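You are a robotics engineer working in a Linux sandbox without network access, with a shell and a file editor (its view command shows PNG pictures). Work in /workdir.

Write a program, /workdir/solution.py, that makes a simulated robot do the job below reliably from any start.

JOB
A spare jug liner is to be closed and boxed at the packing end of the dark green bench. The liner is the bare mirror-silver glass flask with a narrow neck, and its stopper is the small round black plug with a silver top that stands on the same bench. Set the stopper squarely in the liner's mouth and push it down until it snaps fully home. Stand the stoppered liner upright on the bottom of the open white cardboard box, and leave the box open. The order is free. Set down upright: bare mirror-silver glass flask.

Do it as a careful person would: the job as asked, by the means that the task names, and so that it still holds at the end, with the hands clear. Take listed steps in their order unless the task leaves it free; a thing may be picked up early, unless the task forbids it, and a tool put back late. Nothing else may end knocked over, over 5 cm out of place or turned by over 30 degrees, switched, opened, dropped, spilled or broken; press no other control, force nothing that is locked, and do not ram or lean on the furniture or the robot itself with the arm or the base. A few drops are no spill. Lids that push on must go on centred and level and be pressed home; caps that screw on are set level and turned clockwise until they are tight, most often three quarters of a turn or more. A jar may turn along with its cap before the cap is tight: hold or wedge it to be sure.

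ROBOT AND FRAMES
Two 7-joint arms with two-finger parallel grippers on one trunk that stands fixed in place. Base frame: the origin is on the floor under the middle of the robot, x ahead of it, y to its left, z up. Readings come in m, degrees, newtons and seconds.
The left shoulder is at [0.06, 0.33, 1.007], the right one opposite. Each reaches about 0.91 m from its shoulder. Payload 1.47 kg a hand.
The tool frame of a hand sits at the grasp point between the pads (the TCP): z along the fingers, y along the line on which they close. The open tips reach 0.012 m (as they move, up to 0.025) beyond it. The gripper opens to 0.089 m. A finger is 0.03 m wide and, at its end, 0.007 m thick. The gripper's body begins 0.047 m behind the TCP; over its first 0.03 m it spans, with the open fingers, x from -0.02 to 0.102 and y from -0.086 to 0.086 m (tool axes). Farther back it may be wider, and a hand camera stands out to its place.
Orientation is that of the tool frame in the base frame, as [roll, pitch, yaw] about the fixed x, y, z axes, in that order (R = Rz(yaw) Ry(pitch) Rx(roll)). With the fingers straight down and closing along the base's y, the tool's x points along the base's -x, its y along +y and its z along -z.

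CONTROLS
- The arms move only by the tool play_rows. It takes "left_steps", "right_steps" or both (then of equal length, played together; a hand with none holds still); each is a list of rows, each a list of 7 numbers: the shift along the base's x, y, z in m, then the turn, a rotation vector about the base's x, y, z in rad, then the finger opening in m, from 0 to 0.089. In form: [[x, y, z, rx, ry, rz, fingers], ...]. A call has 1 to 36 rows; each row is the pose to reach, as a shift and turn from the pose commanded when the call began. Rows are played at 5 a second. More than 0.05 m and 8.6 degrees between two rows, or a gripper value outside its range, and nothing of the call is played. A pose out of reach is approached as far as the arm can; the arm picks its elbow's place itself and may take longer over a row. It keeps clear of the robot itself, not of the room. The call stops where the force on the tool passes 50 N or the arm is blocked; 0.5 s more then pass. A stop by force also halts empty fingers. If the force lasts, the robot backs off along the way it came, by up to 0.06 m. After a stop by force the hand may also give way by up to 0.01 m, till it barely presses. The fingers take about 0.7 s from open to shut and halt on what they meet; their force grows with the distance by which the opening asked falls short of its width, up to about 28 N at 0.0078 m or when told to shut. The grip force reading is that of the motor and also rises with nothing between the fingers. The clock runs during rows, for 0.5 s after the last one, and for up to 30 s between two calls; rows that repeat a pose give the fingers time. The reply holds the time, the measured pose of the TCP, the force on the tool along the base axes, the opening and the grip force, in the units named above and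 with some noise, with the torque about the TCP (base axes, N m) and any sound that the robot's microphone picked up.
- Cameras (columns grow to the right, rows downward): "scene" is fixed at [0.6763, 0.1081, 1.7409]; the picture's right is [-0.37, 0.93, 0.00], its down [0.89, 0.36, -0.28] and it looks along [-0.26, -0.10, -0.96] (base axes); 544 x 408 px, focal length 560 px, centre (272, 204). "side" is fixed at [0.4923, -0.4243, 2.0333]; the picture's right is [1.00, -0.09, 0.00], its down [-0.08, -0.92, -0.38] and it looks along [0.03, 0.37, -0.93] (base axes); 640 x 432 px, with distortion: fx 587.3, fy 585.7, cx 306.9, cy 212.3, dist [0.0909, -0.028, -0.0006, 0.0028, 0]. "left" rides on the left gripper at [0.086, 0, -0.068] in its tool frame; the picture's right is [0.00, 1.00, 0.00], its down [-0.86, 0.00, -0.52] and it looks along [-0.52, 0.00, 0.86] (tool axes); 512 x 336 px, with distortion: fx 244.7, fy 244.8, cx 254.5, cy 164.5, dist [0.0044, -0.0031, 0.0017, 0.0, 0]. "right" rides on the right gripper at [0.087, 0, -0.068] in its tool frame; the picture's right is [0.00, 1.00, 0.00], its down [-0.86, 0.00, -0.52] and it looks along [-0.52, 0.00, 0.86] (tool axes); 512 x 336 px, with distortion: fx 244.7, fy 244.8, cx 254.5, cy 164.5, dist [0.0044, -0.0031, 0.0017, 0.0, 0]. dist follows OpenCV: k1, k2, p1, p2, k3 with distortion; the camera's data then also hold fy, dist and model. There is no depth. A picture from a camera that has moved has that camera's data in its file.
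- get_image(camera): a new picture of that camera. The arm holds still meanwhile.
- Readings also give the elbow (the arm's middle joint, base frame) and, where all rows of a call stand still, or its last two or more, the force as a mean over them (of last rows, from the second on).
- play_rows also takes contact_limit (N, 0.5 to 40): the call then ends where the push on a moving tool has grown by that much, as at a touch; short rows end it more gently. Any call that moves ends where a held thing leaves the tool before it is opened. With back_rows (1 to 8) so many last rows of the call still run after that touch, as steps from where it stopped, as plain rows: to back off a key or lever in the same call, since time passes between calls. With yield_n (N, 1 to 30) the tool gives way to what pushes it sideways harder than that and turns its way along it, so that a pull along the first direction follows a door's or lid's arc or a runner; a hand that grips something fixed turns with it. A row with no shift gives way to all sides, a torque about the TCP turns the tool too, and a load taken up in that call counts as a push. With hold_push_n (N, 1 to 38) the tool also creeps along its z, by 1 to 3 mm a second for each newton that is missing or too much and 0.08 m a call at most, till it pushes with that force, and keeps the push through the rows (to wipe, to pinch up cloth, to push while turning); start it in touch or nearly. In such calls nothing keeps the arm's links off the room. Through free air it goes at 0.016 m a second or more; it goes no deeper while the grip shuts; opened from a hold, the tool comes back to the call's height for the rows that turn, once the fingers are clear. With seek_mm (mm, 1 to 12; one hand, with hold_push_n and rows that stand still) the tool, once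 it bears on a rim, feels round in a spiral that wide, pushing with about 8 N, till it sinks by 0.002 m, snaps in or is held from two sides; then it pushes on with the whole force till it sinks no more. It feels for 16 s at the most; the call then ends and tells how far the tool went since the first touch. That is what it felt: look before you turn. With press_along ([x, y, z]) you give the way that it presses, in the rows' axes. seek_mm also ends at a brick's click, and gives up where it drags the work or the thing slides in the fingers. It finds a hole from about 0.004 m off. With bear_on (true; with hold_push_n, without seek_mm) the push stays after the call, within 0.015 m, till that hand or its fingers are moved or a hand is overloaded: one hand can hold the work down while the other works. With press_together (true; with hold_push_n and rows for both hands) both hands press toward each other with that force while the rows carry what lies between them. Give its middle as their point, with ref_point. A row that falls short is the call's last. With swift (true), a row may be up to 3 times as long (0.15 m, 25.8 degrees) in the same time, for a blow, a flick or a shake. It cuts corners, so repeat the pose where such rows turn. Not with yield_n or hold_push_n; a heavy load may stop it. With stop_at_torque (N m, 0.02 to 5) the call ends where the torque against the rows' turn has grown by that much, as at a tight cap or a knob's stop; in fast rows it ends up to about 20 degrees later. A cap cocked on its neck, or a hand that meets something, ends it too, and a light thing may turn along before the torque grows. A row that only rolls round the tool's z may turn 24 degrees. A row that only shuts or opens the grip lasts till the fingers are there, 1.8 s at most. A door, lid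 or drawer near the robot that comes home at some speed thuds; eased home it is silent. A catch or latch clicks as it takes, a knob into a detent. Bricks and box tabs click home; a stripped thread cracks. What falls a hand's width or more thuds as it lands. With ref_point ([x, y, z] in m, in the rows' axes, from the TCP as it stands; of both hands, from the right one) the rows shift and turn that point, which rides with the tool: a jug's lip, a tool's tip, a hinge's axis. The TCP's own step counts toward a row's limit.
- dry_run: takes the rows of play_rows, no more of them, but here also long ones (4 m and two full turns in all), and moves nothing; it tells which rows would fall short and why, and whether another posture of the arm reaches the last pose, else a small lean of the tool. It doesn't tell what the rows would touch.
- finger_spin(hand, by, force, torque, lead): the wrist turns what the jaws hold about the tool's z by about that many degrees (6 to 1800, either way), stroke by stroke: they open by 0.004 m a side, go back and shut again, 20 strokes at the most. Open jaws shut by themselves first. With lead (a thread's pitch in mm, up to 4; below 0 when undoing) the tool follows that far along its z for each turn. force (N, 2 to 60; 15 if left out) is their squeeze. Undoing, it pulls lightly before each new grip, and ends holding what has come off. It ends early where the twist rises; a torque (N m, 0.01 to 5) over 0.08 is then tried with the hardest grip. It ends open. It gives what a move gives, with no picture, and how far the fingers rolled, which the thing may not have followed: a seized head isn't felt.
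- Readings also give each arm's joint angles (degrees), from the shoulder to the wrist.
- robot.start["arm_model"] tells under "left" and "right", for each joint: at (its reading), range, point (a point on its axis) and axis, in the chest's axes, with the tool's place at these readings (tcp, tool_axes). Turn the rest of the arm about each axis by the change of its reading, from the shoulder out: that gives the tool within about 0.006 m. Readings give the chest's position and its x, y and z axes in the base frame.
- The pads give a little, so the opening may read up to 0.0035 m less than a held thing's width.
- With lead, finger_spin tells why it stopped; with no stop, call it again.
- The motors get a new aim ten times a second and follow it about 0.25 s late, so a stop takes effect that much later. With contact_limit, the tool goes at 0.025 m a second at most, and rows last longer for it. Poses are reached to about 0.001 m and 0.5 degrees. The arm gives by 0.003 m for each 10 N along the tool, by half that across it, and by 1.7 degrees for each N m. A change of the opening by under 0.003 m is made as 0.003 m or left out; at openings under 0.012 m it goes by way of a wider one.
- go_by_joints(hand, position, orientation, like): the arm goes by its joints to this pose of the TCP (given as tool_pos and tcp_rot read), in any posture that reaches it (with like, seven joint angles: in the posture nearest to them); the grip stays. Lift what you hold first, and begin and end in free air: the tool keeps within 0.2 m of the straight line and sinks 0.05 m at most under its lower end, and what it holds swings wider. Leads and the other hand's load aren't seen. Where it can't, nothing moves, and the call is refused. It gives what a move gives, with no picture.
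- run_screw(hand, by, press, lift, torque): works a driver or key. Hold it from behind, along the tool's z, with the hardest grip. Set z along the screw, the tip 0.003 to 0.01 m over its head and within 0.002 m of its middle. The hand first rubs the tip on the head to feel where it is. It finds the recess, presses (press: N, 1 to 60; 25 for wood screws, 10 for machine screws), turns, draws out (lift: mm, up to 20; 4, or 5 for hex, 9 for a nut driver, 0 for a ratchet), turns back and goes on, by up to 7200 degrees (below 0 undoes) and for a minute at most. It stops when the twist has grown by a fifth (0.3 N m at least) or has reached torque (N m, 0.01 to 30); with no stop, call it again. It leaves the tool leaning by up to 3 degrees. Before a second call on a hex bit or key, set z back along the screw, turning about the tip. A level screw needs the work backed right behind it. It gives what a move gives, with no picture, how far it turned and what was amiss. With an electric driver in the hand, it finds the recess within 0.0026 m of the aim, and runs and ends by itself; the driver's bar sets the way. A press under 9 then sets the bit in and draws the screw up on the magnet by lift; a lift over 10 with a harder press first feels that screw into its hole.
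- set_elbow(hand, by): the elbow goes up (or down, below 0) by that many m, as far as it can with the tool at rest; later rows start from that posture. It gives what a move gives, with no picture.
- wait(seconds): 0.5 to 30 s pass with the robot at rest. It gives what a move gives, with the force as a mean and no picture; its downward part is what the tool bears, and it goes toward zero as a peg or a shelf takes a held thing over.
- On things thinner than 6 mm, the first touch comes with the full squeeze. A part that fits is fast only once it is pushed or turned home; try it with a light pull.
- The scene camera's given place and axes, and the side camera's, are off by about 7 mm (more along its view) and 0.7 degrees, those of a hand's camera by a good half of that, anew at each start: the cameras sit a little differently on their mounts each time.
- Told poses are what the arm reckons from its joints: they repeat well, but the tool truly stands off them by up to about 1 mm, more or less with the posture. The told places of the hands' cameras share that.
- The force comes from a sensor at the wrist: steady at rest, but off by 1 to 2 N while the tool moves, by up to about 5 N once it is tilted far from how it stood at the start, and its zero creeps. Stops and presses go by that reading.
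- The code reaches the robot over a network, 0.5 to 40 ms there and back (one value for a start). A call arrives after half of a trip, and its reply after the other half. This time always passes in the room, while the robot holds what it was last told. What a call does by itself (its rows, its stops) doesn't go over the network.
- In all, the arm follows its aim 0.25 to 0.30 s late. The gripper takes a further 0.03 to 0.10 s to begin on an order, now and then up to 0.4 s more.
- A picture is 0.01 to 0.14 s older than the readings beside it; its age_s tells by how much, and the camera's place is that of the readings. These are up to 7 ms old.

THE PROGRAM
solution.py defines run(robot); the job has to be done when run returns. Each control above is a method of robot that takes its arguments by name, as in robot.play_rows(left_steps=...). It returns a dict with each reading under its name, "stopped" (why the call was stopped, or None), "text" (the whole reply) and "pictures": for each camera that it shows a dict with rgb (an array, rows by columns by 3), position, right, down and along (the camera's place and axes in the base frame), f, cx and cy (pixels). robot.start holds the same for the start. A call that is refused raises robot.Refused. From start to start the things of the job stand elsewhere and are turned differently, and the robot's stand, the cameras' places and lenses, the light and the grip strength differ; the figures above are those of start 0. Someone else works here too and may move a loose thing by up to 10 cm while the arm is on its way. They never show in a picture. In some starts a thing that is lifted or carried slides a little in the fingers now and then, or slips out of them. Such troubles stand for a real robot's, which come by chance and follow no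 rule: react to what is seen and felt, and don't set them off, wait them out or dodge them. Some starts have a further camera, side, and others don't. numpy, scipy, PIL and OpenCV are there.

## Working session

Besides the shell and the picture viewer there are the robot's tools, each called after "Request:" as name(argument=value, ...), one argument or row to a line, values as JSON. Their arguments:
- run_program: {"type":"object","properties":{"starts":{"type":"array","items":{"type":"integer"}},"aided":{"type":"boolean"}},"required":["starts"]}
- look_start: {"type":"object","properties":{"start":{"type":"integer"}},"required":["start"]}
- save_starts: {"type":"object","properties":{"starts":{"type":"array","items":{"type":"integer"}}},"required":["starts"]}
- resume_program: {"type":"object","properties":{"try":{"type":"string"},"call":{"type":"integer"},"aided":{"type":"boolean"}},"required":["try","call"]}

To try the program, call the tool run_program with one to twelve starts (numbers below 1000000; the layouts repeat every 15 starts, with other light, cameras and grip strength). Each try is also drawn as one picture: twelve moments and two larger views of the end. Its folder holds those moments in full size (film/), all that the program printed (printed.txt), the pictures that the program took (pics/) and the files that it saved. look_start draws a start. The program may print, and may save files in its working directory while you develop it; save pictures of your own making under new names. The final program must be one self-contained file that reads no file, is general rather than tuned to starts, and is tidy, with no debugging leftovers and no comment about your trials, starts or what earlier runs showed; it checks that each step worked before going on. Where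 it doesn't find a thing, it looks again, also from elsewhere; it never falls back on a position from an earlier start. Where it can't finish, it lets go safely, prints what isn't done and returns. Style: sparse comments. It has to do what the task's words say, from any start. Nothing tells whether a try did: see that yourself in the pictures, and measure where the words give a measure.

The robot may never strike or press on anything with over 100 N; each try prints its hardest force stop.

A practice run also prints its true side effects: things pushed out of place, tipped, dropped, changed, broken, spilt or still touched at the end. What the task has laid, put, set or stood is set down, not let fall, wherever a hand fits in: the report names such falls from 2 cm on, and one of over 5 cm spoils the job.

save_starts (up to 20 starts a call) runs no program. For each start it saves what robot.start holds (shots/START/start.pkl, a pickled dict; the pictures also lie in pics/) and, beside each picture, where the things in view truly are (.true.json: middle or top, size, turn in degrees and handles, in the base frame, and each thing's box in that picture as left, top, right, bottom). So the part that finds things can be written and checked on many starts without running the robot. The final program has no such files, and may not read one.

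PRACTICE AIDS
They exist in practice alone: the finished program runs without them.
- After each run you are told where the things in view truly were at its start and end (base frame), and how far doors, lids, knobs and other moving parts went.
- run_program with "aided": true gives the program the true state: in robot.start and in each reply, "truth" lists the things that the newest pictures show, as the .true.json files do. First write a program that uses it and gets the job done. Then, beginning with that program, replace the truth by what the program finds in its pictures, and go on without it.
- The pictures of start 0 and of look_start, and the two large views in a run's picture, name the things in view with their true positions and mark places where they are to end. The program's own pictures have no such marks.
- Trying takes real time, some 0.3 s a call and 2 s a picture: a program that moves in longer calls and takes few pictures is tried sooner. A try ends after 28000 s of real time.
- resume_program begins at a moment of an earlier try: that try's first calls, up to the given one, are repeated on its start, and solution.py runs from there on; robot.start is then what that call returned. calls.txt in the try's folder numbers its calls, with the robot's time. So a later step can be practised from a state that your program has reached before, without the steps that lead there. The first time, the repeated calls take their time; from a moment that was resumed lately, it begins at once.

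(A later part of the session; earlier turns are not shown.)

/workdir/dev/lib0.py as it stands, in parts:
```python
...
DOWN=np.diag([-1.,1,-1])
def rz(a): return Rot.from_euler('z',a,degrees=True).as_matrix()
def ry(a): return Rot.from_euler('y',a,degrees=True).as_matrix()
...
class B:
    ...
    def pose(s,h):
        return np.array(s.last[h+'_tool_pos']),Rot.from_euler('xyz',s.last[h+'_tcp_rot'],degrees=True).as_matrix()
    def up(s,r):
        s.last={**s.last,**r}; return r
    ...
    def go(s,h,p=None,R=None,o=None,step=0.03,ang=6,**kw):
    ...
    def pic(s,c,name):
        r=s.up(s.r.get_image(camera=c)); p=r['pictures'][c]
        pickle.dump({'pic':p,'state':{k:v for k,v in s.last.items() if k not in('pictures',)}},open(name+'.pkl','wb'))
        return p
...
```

```bash
cd /workdir; cut -c1-260 runs/004_start9/printed.txt | sed -e 's/left_//g' -e 's/ q \[.*//' -e "s/'//g"
```

```text
0.85 right hand would fall short: row 30 (row 30: the arm is stretched; short by 0.011 m and 0.0 degrees; no clear posture reaches the last pose from here; it does with the tool turned by [0.0, -15.0, 0.0] degrees about the base axes)
1.0 right hand would fall short: row 26, 27, 28, 29, 30 (row 26: the arm is stretched; short by 0.012 m and 0.0 degrees; no clear posture reaches the last pose from here; it does with the tool turned by [0.0, -30.0, 0.0] degrees about the base axes)
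1.2 right hand would fall short: row 13, 14, 15, 16, 17, 18, 19, 20, 21, 22, 23, 24, 25, 26, 27, 28, 29, 30 (row 13: the arm is stretched; short by 0.007 m and 0.0 degrees; no clear posture reaches the last pose from here)
go left [0.6  0.24 1.  ] err [ 0.0005  0.0004 -0.001 ] 0.14 stop None F [0.0, -0.3, 0.0] o 0.0888 0.1
go left [0.6  0.24 0.85] err [-0.0006  0.0004  0.0008] 0.1 stop None F [-0.2, -0.1, -0.1] o 0.0888 0.1
go left [0.6   0.24  0.802] err [ 0.0005 -0.0007 -0.0001] 0.33 stop None F [0.1, -0.1, 0.4] o 0.0888 0.1
go left [0.6005 0.2393 0.8019] err [-0.0003  0.0003  0.0005] 0.14 stop None F [0.2, -0.2, 0.2] o 0.07 27.7
go left [0.6  0.24 0.98] err [-0.0006 -0.0005 -0.0005] 0.32 stop None F [0.0, -0.2, -0.8] o 0.07 28.2
go left [0.553 0.019 0.98 ] err [ 0.0002  0.0008 -0.0003] 0.32 stop None F [0.4, 0.0, -0.5] o 0.07 27.6
go left [0.553 0.019 0.96 ] err [ 0.0007 -0.0007  0.0011] 0.41 stop None F [-0.1, -0.2, 0.0] o 0.07 27.5
go left [0.553 0.019 0.96 ] err [-0.0003  0.0004 -0.0007] 0.0 stop None F [-0.1, -0.1, -0.2] o 0.07 27.9
go left [0.553 0.019 0.92 ] err [-0.0002 -0.0002  0.0218] 0.1 stop stopped in row 8 (left hand): the force on the tool changed by as much as was asked; the commanded pose now lies on the rows line, as far along as the tool got F [0.0, -0.2, 0.9] o 0.07 27.4 q
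     [t: 15.1, tool_pos: [0.5528, 0.0188, 0.9418], force: [0.0, -0.2, 0.9], wrist_torque: [0.06, -0.01, 0.0], "stopped in row 8 (left hand): the force on the tool changed by as much as was asked; the commanded pose now lies on the rows 
     [t: 16.2, tool_pos: [0.5528, 0.0188, 0.9417], force: [-0.1, -0.2, 2.6], mean force: [-0.05, -0.16, 2.17], wrist_torque: [0.08, 0.02, 0.01]]
     [t: 17.4, tool_pos: [0.553, 0.0188, 0.9417], force: [-0.1, -0.1, 4.2], mean force: [-0.22, -0.08, 4.15], wrist_torque: [0.1, 0.09, 0.0]]
     [t: 18.5, tool_pos: [0.5532, 0.0187, 0.9417], force: [-0.6, 0.1, 5.7], mean force: [-0.67, 0.1, 5.68], wrist_torque: [0.11, 0.12, 0.0]]
     [t: 19.7, tool_pos: [0.5534, 0.0187, 0.9417], force: [-1.2, 0.3, 7.3], mean force: [-1.11, 0.32, 7.21], wrist_torque: [0.14, 0.14, 0.0]]
     [t: 20.8, tool_pos: [0.5531, 0.0189, 0.9416], force: [-0.8, 0.0, 8.2], mean force: [-0.84, 0.05, 8.24], wrist_torque: [0.16, 0.14, 0.0]]
     [t: 21.9, tool_pos: [0.5537, 0.0187, 0.9416], force: [-1.7, 0.6, 9.7], mean force: [-1.65, 0.45, 9.97], wrist_torque: [0.17, 0.2, 0.01]]
     [t: 23.1, tool_pos: [0.5536, 0.0188, 0.9416], force: [-1.6, 0.6, 11.2], mean force: [-1.71, 0.49, 11.33], wrist_torque: [0.16, 0.2, 0.01]]
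     [t: 24.2, tool_pos: [0.5537, 0.0188, 0.9415], force: [-1.7, 0.4, 12.5], mean force: [-1.74, 0.52, 12.5], wrist_torque: [0.21, 0.19, 0.01]]
     [t: 25.4, tool_pos: [0.554, 0.0186, 0.9415], force: [-1.8, 0.5, 13.7], mean force: [-1.83, 0.55, 13.74], wrist_torque: [0.19, 0.2, 0.01]]
     [t: 26.5, tool_pos: [0.5545, 0.0183, 0.9413], force: [-1.8, 0.6, 14.9], mean force: [-1.76, 0.51, 14.78], wrist_torque: [0.12, 0.16, 0.01]]
go left [0.5545 0.0183 0.9413] err [-0.0007  0.0003  0.0005] 0.41 stop None F [-0.1, -0.1, 0.2] o 0.0888 0.0
go left [0.5538 0.0186 0.9418] err [0.0001 0.     0.0001] 0.0 stop None F [-0.1, 0.0, 0.3] o 0.0888 0.0
go left [0.553 0.019 1.   ] err [-0.0011  0.0001 -0.0108] 0.22 stop None F [-0.1, -0.4, -0.3] o 0.0888 0.0
     [t: 30.2, tool_pos: [0.5519, 0.0191, 0.9892], force: [-0.1, -0.4, -0.3], wrist_torque: [0.06, -0.02, 0.0]]
   TRUE [(bare glas, [0.553, 0.019, 0.825], 0, [0.75, 0.901]), (jug stopp, [0.553, 0.019, 0.917], 0, [0.889, 0.944])]
go left [0.553 0.019 1.   ] err [0.     0.0008 0.0007] 0.1 stop None F [0.2, -0.2, -0.1] o 0.0 22.8
go left [0.553  0.0198 1.0007] err [ 0.     -0.0001 -0.0001] 0.1 stop None F [0.1, -0.2, -0.2] o 0.0 22.6
go left [0.553 0.019 0.95 ] err [-0.0002  0.      0.0185] 0.22 stop stopped in row 13 (left hand): the force on the tool changed by as much as was asked; the commanded pose now lies on the rows line, as far along as the tool got F [0.1, 0.1, 0.5] o 0.0 22.6 q
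     [t: 35.2, tool_pos: [0.5528, 0.019, 0.9685], force: [0.1, 0.1, 0.5], wrist_torque: [-0.01, 0.03, 0.01], "stopped in row 13 (left hand): the force on the tool changed by as much as was asked; the commanded pose now lies on the rows 
     [t: 36.4, tool_pos: [0.5532, 0.0186, 0.9685], force: [-0.3, 0.0, 3.1], mean force: [-0.27, 0.02, 3.08], wrist_torque: [-0.01, 0.04, 0.01]]
     [t: 37.5, tool_pos: [0.5538, 0.0182, 0.9686], force: [-0.3, 0.1, 5.7], mean force: [-0.41, -0.09, 5.56], wrist_torque: [-0.02, 0.1, 0.01]]
     [t: 38.7, tool_pos: [0.554, 0.018, 0.9686], force: [-0.5, 0.0, 8.1], mean force: [-0.47, 0.02, 8.01], wrist_torque: [0.01, 0.1, 0.0]]
     [t: 39.8, tool_pos: [0.5546, 0.0176, 0.9684], force: [-0.7, 0.4, 10.7], mean force: [-0.57, 0.2, 10.68], wrist_torque: [-0.05, 0.1, 0.01]]
     [t: 41.0, tool_pos: [0.5549, 0.0174, 0.9683], force: [-0.7, 0.3, 13.1], mean force: [-0.72, 0.28, 13.0], wrist_torque: [-0.03, 0.11, 0.01]]
     [t: 42.1, tool_pos: [0.5556, 0.0169, 0.9687], force: [-0.6, 0.2, 15.6], mean force: [-0.64, 0.23, 15.56], wrist_torque: [-0.01, 0.17, 0.01]]
go left [0.553 0.019 1.   ] err [-0.0027  0.0015 -0.0123] 0.5 stop None F [-0.1, 0.0, -0.2] o 0.0 22.7
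     [t: 43.4, tool_pos: [0.5503, 0.0205, 0.9877], force: [-0.1, 0.0, -0.2], wrist_torque: [-0.01, -0.03, 0.01]]
go left [0.5503 0.0205 0.9877] err [ 0.      0.0005 -0.0004] 0.41 stop None F [0.0, -0.1, -0.1] o 0.0888 0.1
go left [0.5503 0.021  0.9873] err [0. 0. 0.] 0.0 stop None F [0.0, -0.1, -0.2] o 0.0888 0.0
   TRUE [(bare glas, [0.553, 0.019, 0.825], 0, [0.75, 0.901]), (jug stopp, [0.554, 0.019, 0.917], 0, [0.889, 0.944])]
go left [0.553 0.019 0.94 ] err [ 0.0002 -0.0006  0.0001] 0.1 stop None F [-0.2, -0.3, -0.1] o 0.0888 0.0
go left [0.5532 0.0184 0.9401] err [0.     0.     0.0003] 0.0 stop None F [-0.2, -0.1, 0.2] o 0.0697 27.9
go left [0.553 0.019 0.96 ] err [0.0002 0.0003 0.0006] 0.2 stop None F [-0.1, 0.0, -0.5] o 0.0697 27.3
     [t: 51.3, tool_pos: [0.5531, 0.0194, 0.9602], force: [0.0, 0.1, -0.5], mean force: [0.12, -0.01, -0.55], wrist_torque: [-0.01, -0.01, 0.0]]
   TRUE [(bare glas, [0.553, 0.019, 0.825], 0, [0.75, 0.901]), (jug stopp, [0.554, 0.02, 0.937], 0, [0.909, 0.964])]
go left [0.5 0.1 1.1] err [-0.001   0.0003 -0.0005] 0.1 stop None F [0.1, 0.0, -0.6] o 0.0697 27.9
     [t: 54.6, tool_pos: [0.4995, 0.1002, 1.0995], force: [0.0, -0.1, -0.2], mean force: [0.05, -0.18, -0.32], wrist_torque: [0.02, -0.01, 0.01]]
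   TRUE [(bare glas, [0.553, 0.019, 0.825], 0, [0.75, 0.901]), (jug stopp, [0.5, 0.101, 1.076], 0, [1.049, 1.104])]
go left [0.5 0.1 1.1] err [ 0.0006 -0.0003  0.001 ] 0.22 stop None F [0.5, -0.2, -0.2] o 0.0697 27.8
     [t: 59.7, tool_pos: [0.5005, 0.0996, 1.1007], force: [0.6, -0.3, 0.0], mean force: [0.63, -0.24, -0.06], wrist_torque: [0.03, 0.07, 0.05]]
   TRUE [(bare glas, [0.553, 0.019, 0.825], 0, [0.75, 0.901]), (jug stopp, [0.509, 0.108, 1.081], 30, [1.032, 1.129])]
go left [0.5 0.1 1.1] err [0.0006 0.0008 0.    ] 0.3 stop None F [0.3, 0.1, -0.5] o 0.0697 27.6
     [t: 63.0, tool_pos: [0.5002, 0.1003, 1.1], force: [0.1, 0.0, -0.4], mean force: [0.17, -0.09, -0.35], wrist_torque: [0.02, 0.0, 0.02]]
   TRUE [(bare glas, [0.553, 0.019, 0.825], 0, [0.75, 0.901]), (jug stopp, [0.501, 0.101, 1.076], 0, [1.049, 1.104])]
go left [0.553 0.019 0.96 ] err [-0.0006 -0.0001 -0.0007] 0.22 stop None F [0.2, -0.3, -0.5] o 0.0697 27.9
go left [0.553 0.019 0.92 ] err [ 0.     -0.0003  0.0202] 0.33 stop stopped in row 9 (left hand): the force on the tool changed by as much as was asked; the commanded pose now lies on the rows line, as far along as the tool got F [0.2, -0.3, 0.8] o 0.0697 28.
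     [t: 67.3, tool_pos: [0.553, 0.0187, 0.9402], force: [0.2, -0.3, 0.8], wrist_torque: [0.02, -0.01, 0.01], "stopped in row 9 (left hand): the force on the tool changed by as much as was asked; the commanded pose now lies on the rows 
go left [0.553  0.0187 0.9402] err [0.0001 0.     0.    ] 0.0 stop None F [0.1, -0.1, 0.2] o 0.0888 0.1
go left [0.5531 0.0187 0.9402] err [0. 0. 0.] 0.0 stop None F [0.1, -0.1, 0.2] o 0.0888 0.0
go left [0.553 0.019 1.   ] err [-0.0003  0.0001 -0.0003] 0.25 stop None F [-0.4, 0.0, -0.1] o 0.0888 0.0
     [t: 70.1, tool_pos: [0.5527, 0.0191, 0.9997], force: [-0.4, 0.0, -0.1], wrist_torque: [0.01, -0.07, -0.01]]
   TRUE [(bare glas, [0.553, 0.019, 0.825], 0, [0.75, 0.901]), (jug stopp, [0.553, 0.019, 0.917], 0, [0.889, 0.944])]
```

```bash
cd /workdir; cat dev/lib0.py - > solution.py <<'E'
def tr(b):
    b.up(b.r.get_image(camera='scene'))
    print('   TRUE',[(t['name'][:9],t['centre'],t['tilt'],t['foot_top_z']) for t in b.last['truth'] if 'stopper' in t['name'] or 'bare' in t['name']])
def short(r): print('    ',r['left_tool_pos'],r['left_tcp_rot'],r.get('left_mean force',r['left_force']),r['left_wrist_torque'],r.get('heard'),r['stopped'])
def push(b,n,dz,o):
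    p0=b.pose('left')[0]; tot=np.zeros(3)
    for k in range(n):
        d=p0-b.pose('left')[0]; d[2]=-dz; tot+=d
        r=b.up(b.r.play_rows(left_steps=[[*map(float,d),0,0,0,o]]*3)); short(r)
        if r['stopped'] or r['left_force'][2]>38: break
    r=b.up(b.r.play_rows(left_steps=[[*map(float,-tot*k/3),0,0,0,o] for k in (1,2,3)])); short(r)
def run(robot):
    b=B(robot)
    R=rz(45)@DOWN
    b.go('left',[0.6,0.24,1.0],R)
    b.go('left',[0.6,0.24,0.85],R)
    b.go('left',[0.6,0.24,0.802],R,step=0.015)
    r=b.go('left',o=0.0)
    b.go('left',[0.6,0.24,0.98],R)
    b.go('left',[0.553,0.019,0.98],R)
    b.go('left',[0.553,0.019,0.96],R); b.go('left',[0.553,0.019,0.96],R)
    r=b.go('left',[0.553,0.019,0.92],R,step=0.003,contact_limit=3); short(r)
    push(b,8,0.003,0.)
    b.go('left',o=0.089);b.go('left',o=0.089)
    r=b.go('left',[0.553,0.019,1.0],R); tr(b)
    b.go('left',[0.553,0.019,1.0],R,o=0);b.go('left',o=0)
    r=b.go('left',[0.553,0.019,0.95],R,step=0.003,contact_limit=3); short(r)
    push(b,9,0.004,0.)
    r=b.go('left',[0.553,0.019,1.0],R,step=0.01)
    b.go('left',o=0.089);b.go('left',o=0.089); b.pic('left','a');tr(b)
    b.go('left',[0.553,0.019,0.94],R,step=0.015)
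    b.go('left',o=0.0); b.pic('left','b'); short(b.up(robot.wait(seconds=1)))
    b.go('left',[0.553,0.019,0.96],R,step=0.005); short(b.up(robot.wait(seconds=1))); tr(b)
    b.go('left',[0.5,0.1,1.1],R); short(b.up(robot.wait(seconds=1))); tr(b)
    b.go('left',[0.5,0.1,1.1],rz(45)@ry(-30)@DOWN); short(b.up(robot.wait(seconds=3))); b.pic('left','c');tr(b)
    b.go('left',[0.5,0.1,1.1],R); short(b.up(robot.wait(seconds=1))); b.pic('left','d');tr(b)
    b.go('left',[0.553,0.019,0.96],R)
    r=b.go('left',[0.553,0.019,0.92],R,step=0.003,contact_limit=3); short(r)
    b.go('left',o=0.089);b.go('left',o=0.089)
    r=b.go('left',[0.553,0.019,1.0],R); b.pic('left','e');tr(b)
E
```

```text
(no output)
```

Request:
run_program(
  starts=[9],
  aided=true,
)

```text
start 9: the program ran to its end; ended at 74 s after 64 calls; force stops 0; side effects: none; picture: runs/005_start9/film.png
truly, at the start (base frame, m): bare glass liner middle [0.553, 0.019, 0.825], turned -6.0 degrees; gift box top [0.675, -0.176, 0.753], turned -72.0 degrees; jug box front flap middle [0.585, -0.205, 0.998], turned to 35.0 degrees (shut -90.0, open 35.0); jug box left flap middle [0.639, -0.065, 0.993], turned to 40.0 degrees (shut -90.0, open 40.0); jug box right flap middle [0.711, -0.287, 0.993], turned to 40.0 degrees (shut -90.0, open 40.0); jug box back flap middle [0.759, -0.149, 1.002], turned to 25.0 degrees (shut -90.0, open 35.0); jug stopper middle [0.6, 0.24, 0.777], turned -90.0 degrees; jug box middle [0.675, -0.176, 0.859], turned -72.0 degrees
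truly, at the end (base frame, m): bare glass liner middle [0.55, 0.02, 0.825], turned -6.0 degrees; gift box top [0.675, -0.176, 0.753], turned -72.0 degrees; jug stopper middle [0.55, 0.02, 0.916], turned -90.0 degrees; jug box left flap middle [0.639, -0.065, 0.993], turned to 40.0 degrees (shut -90.0, open 40.0); jug box front flap middle [0.585, -0.205, 0.998], turned to 35.0 degrees (shut -90.0, open 35.0); jug box back flap middle [0.759, -0.149, 1.002], turned to 25.0 degrees (shut -90.0, open 35.0); jug box middle [0.675, -0.176, 0.859], turned -72.0 degrees; marker pen middle [0.77, 0.04, 0.759], turned -80.0 degrees; jug box right flap middle [0.711, -0.287, 0.993], turned to 40.0 degrees (shut -90.0, open 40.0); leak test card middle [0.73, 0.2, 0.75], turned -93.0 degrees; vacuum jug middle [0.743, 0.366, 0.852], turned 70.0 degrees; vacuum jug's liner middle [0.748, 0.381, 0.844], turned -127.0 degrees
truly, parts that move: jug box front flap turns from -90 (shut) to 35 (open) degrees: 35 at the start, 35 to 35 on the way, 35 at the end; jug box left flap turns from -90 (shut) to 40 (open) degrees: 40 at the start, 40 to 40 on the way, 40 at the end; jug box right flap turns from -90 (shut) to 40 (open) degrees: 40 at the start, 40 to 40 on the way, 40 at the end; jug box back flap turns from -90 (shut) to 35 (open) degrees: 25 at the start, 25 to 25 on the way, 25 at the end
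'bare glas', [0.552, 0.02, 0.845], 1, [0.768, 0.922]), ('jug stopp', [0.553, 0.019, 0.935], 1, [0.907, 0.964])]
go left [0.5 0.1 1.1] err [-0.0003  0.0004  0.    ] 0.32 stop None F [0.0, 0.0, -2.6] o 0.07 27.6 q [60.2, 4.6, -34.5, 90.5, 2.7, 85.5, -109.8]
     [0.5, 0.1002, 1.0998] [-179.8, 0.0, -135.3] [-0.05, -0.06, -2.46] [0.03, -0.03, 0.0] None None
   TRUE [('bare glas', [0.499, 0.101, 0.985], 1, [0.909, 1.062]), ('jug stopp', [0.499, 0.1, 1.076], 1, [1.047, 1.104])]
go left [0.5 0.1 1.1] err [ 0.0001 -0.0007  0.0003] 0.41 stop None F [0.5, -0.1, -2.7] o 0.07 27.4 q [68.0, -0.9, -26.7, 101.0, -30.5, 79.3, -88.2]
     [0.5001, 0.0994, 1.1004] [-179.6, 29.9, -134.9] [0.56, -0.26, -2.32] [-0.1, 0.18, 0.05] None None
   TRUE [('bare glas', [0.539, 0.14, 1.0], 30, [0.9, 1.101]), ('jug stopp', [0.508, 0.108, 1.079], 30, [1.03, 1.127])]
go left [0.5 0.1 1.1] err [ 0.0002  0.     -0.001 ] 0.54 stop None F [0.4, -0.2, -2.8] o 0.07 27.6 q [58.7, 5.2, -33.0, 89.9, 2.7, 86.1, -109.6]
     [0.5, 0.1003, 1.0992] [179.5, 0.1, -135.2] [0.01, -0.22, -2.75] [0.03, -0.02, 0.03] None None
   TRUE [('bare glas', [0.497, 0.102, 0.985], 1, [0.908, 1.062]), ('jug stopp', [0.499, 0.1, 1.075], 1, [1.046, 1.104])]
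go left [0.553 0.019 0.96 ] err [0.0004 0.0004 0.0002] 0.44 stop None F [-0.1, 0.0, -2.7] o 0.07 27.3 q [58.7, 25.6, -33.4, 88.6, 14.9, 70.2, -111.9]
go left [0.553 0.019 0.92 ] err [ 0.     -0.0001  0.0201] 0.28 stop stopped in row 9 (left hand): the force on the tool changed by as much as was asked; the commanded pose now lies on the row's line, as far along as the tool got F [0.0, 0.1, -2.2] o 0.07 27.8 q [58.7, 26.3, -32.7, 90.9, 14.8, 67.2, -112.2]
     [0.553, 0.0189, 0.9401] [180.0, 0.2, -135.2] [0.0, 0.1, -2.2] [0.0, 0.0, 0.01] None stopped in row 9 (left hand): the force on the tool changed by as much as was asked; the commanded pose now lies on the row's line, as far along as the tool got
go left [0.553  0.0189 0.9401] err [0.0001 0.     0.    ] 0.0 stop None F [-0.2, -0.1, -0.1] o 0.0888 0.1 q [58.6, 26.3, -32.6, 90.9, 14.8, 67.2, -112.3]
go left [0.5531 0.0189 0.9401] err [-0.0001  0.     -0.0001] 0.0 stop None F [-0.1, -0.1, 0.0] o 0.0888 0.1 q [58.6, 26.3, -32.6, 90.9, 14.8, 67.2, -112.3]
go left [0.553 0.019 1.   ] err [-0.0001  0.0009 -0.0002] 0.47 stop None F [0.1, 0.1, 0.0] o 0.0888 0.2 q [57.2, 24.1, -32.3, 83.8, 13.3, 75.7, -110.8]
   TRUE [('bare glas', [0.55, 0.02, 0.825], 0, [0.75, 0.901]), ('jug stopp', [0.55, 0.02, 0.916], 0, [0.888, 0.943])]
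```

```bash
cd /workdir; cut -c1-200 runs/005_start9/printed.txt | grep -v "^go" | sed -e "s/'//g" -e 's/stopped in row.*/STOP/'
```

```text
     [0.5532, 0.0188, 0.9415] [-179.8, 0.0, -134.9] [0.1, 0.0, 0.7] [0.05, -0.04, 0.0] None STOP
     [0.5536, 0.0188, 0.9414] [-179.8, 0.0, -134.9] [-0.65, 0.38, 4.71] [0.11, 0.05, 0.0] None None
     [0.5536, 0.0189, 0.9413] [-179.7, 0.0, -134.9] [-0.98, 0.52, 8.66] [0.14, 0.11, 0.01] None None
     [0.5539, 0.0185, 0.9413] [-179.7, 0.0, -134.8] [-1.29, 1.25, 12.75] [0.21, 0.17, 0.0] None None
     [0.5543, 0.0185, 0.9411] [-179.4, 0.0, -134.9] [-1.41, 0.81, 15.16] [0.14, 0.12, 0.01] None None
     [0.5536, 0.0184, 0.9409] [-179.0, 0.1, -134.8] [-0.85, 0.9, 18.65] [0.15, 0.02, 0.01] None None
     [0.5535, 0.0187, 0.94] [-179.1, 0.0, -134.8] [-1.86, 1.13, 22.17] [0.22, 0.2, 0.01] snap None
     [0.5539, 0.0183, 0.9392] [-178.8, 0.1, -134.8] [-1.26, 1.05, 24.69] [0.23, 0.17, 0.01] None None
     [0.5539, 0.0189, 0.9372] [-178.6, 0.2, -134.8] [-1.21, 0.72, 26.71] [0.15, 0.1, 0.02] None None
     [0.553, 0.0192, 0.94] [-179.9, -0.1, -134.8] [-0.1, 0.1, -2.5] [-0.02, -0.02, 0.01] None None
   TRUE [(bare glas, [0.55, 0.021, 0.825], 0, [0.75, 0.901]), (jug stopp, [0.55, 0.021, 0.916], 0, [0.888, 0.943])]
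     [0.554, 0.0189, 0.9673] [180.0, -0.1, -135.3] [0.0, -0.1, 0.7] [0.02, -0.01, 0.0] None STOP
     [0.5541, 0.0189, 0.9673] [-179.8, -0.1, -134.8] [-0.18, 0.12, 5.89] [0.04, -0.01, 0.0] None None
     [0.5546, 0.0186, 0.9673] [-179.5, -0.1, -134.8] [-0.48, -0.02, 10.98] [0.07, 0.02, 0.0] None None
     [0.555, 0.0181, 0.9673] [-179.2, 0.0, -134.8] [-0.67, -0.09, 15.98] [0.06, 0.07, 0.01] None None
     [0.5548, 0.0181, 0.9673] [-178.9, 0.0, -134.8] [-0.64, 0.09, 20.82] [0.05, 0.11, 0.01] None None
     [0.555, 0.019, 0.9672] [-178.6, -0.1, -134.8] [-0.89, 0.0, 25.58] [0.01, 0.17, 0.01] None None
     [0.5546, 0.0189, 0.9671] [-178.4, 0.0, -134.8] [-1.03, 0.23, 31.02] [0.04, 0.12, 0.01] None None
     [0.5553, 0.0183, 0.967] [-178.0, 0.1, -134.8] [-1.11, 0.15, 36.12] [0.02, 0.14, 0.01] None None
     [0.5554, 0.018, 0.967] [-177.7, 0.1, -134.8] [-1.05, 0.22, 41.16] [0.04, 0.17, 0.0] None None
     [0.5533, 0.0196, 0.9674] [180.0, -0.1, -134.8] [0.2, -0.2, 0.9] [0.03, -0.02, 0.0] None None
   TRUE [(bare glas, [0.55, 0.021, 0.825], 0, [0.75, 0.901]), (jug stopp, [0.55, 0.021, 0.916], 0, [0.888, 0.943])]
     [0.5527, 0.019, 0.94] [179.9, -0.2, -134.8] [-0.27, -0.04, 0.21] [0.03, -0.07, 0.02] None None
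     [0.5534, 0.0187, 0.9598] [179.8, 0.4, -134.8] [-0.15, -0.13, -2.94] [0.03, -0.07, 0.01] None None
   TRUE [(bare glas, [0.552, 0.02, 0.845], 1, [0.768, 0.922]), (jug stopp, [0.553, 0.019, 0.935], 1, [0.907, 0.964])]
     [0.5, 0.1002, 1.0998] [-179.8, 0.0, -135.3] [-0.05, -0.06, -2.46] [0.03, -0.03, 0.0] None None
   TRUE [(bare glas, [0.499, 0.101, 0.985], 1, [0.909, 1.062]), (jug stopp, [0.499, 0.1, 1.076], 1, [1.047, 1.104])]
     [0.5001, 0.0994, 1.1004] [-179.6, 29.9, -134.9] [0.56, -0.26, -2.32] [-0.1, 0.18, 0.05] None None
   TRUE [(bare glas, [0.539, 0.14, 1.0], 30, [0.9, 1.101]), (jug stopp, [0.508, 0.108, 1.079], 30, [1.03, 1.127])]
     [0.5, 0.1003, 1.0992] [179.5, 0.1, -135.2] [0.01, -0.22, -2.75] [0.03, -0.02, 0.03] None None
   TRUE [(bare glas, [0.497, 0.102, 0.985], 1, [0.908, 1.062]), (jug stopp, [0.499, 0.1, 1.075], 1, [1.046, 1.104])]
     [0.553, 0.0189, 0.9401] [180.0, 0.2, -135.2] [0.0, 0.1, -2.2] [0.0, 0.0, 0.01] None STOP
   TRUE [(bare glas, [0.55, 0.02, 0.825], 0, [0.75, 0.901]), (jug stopp, [0.55, 0.02, 0.916], 0, [0.888, 0.943])]
```

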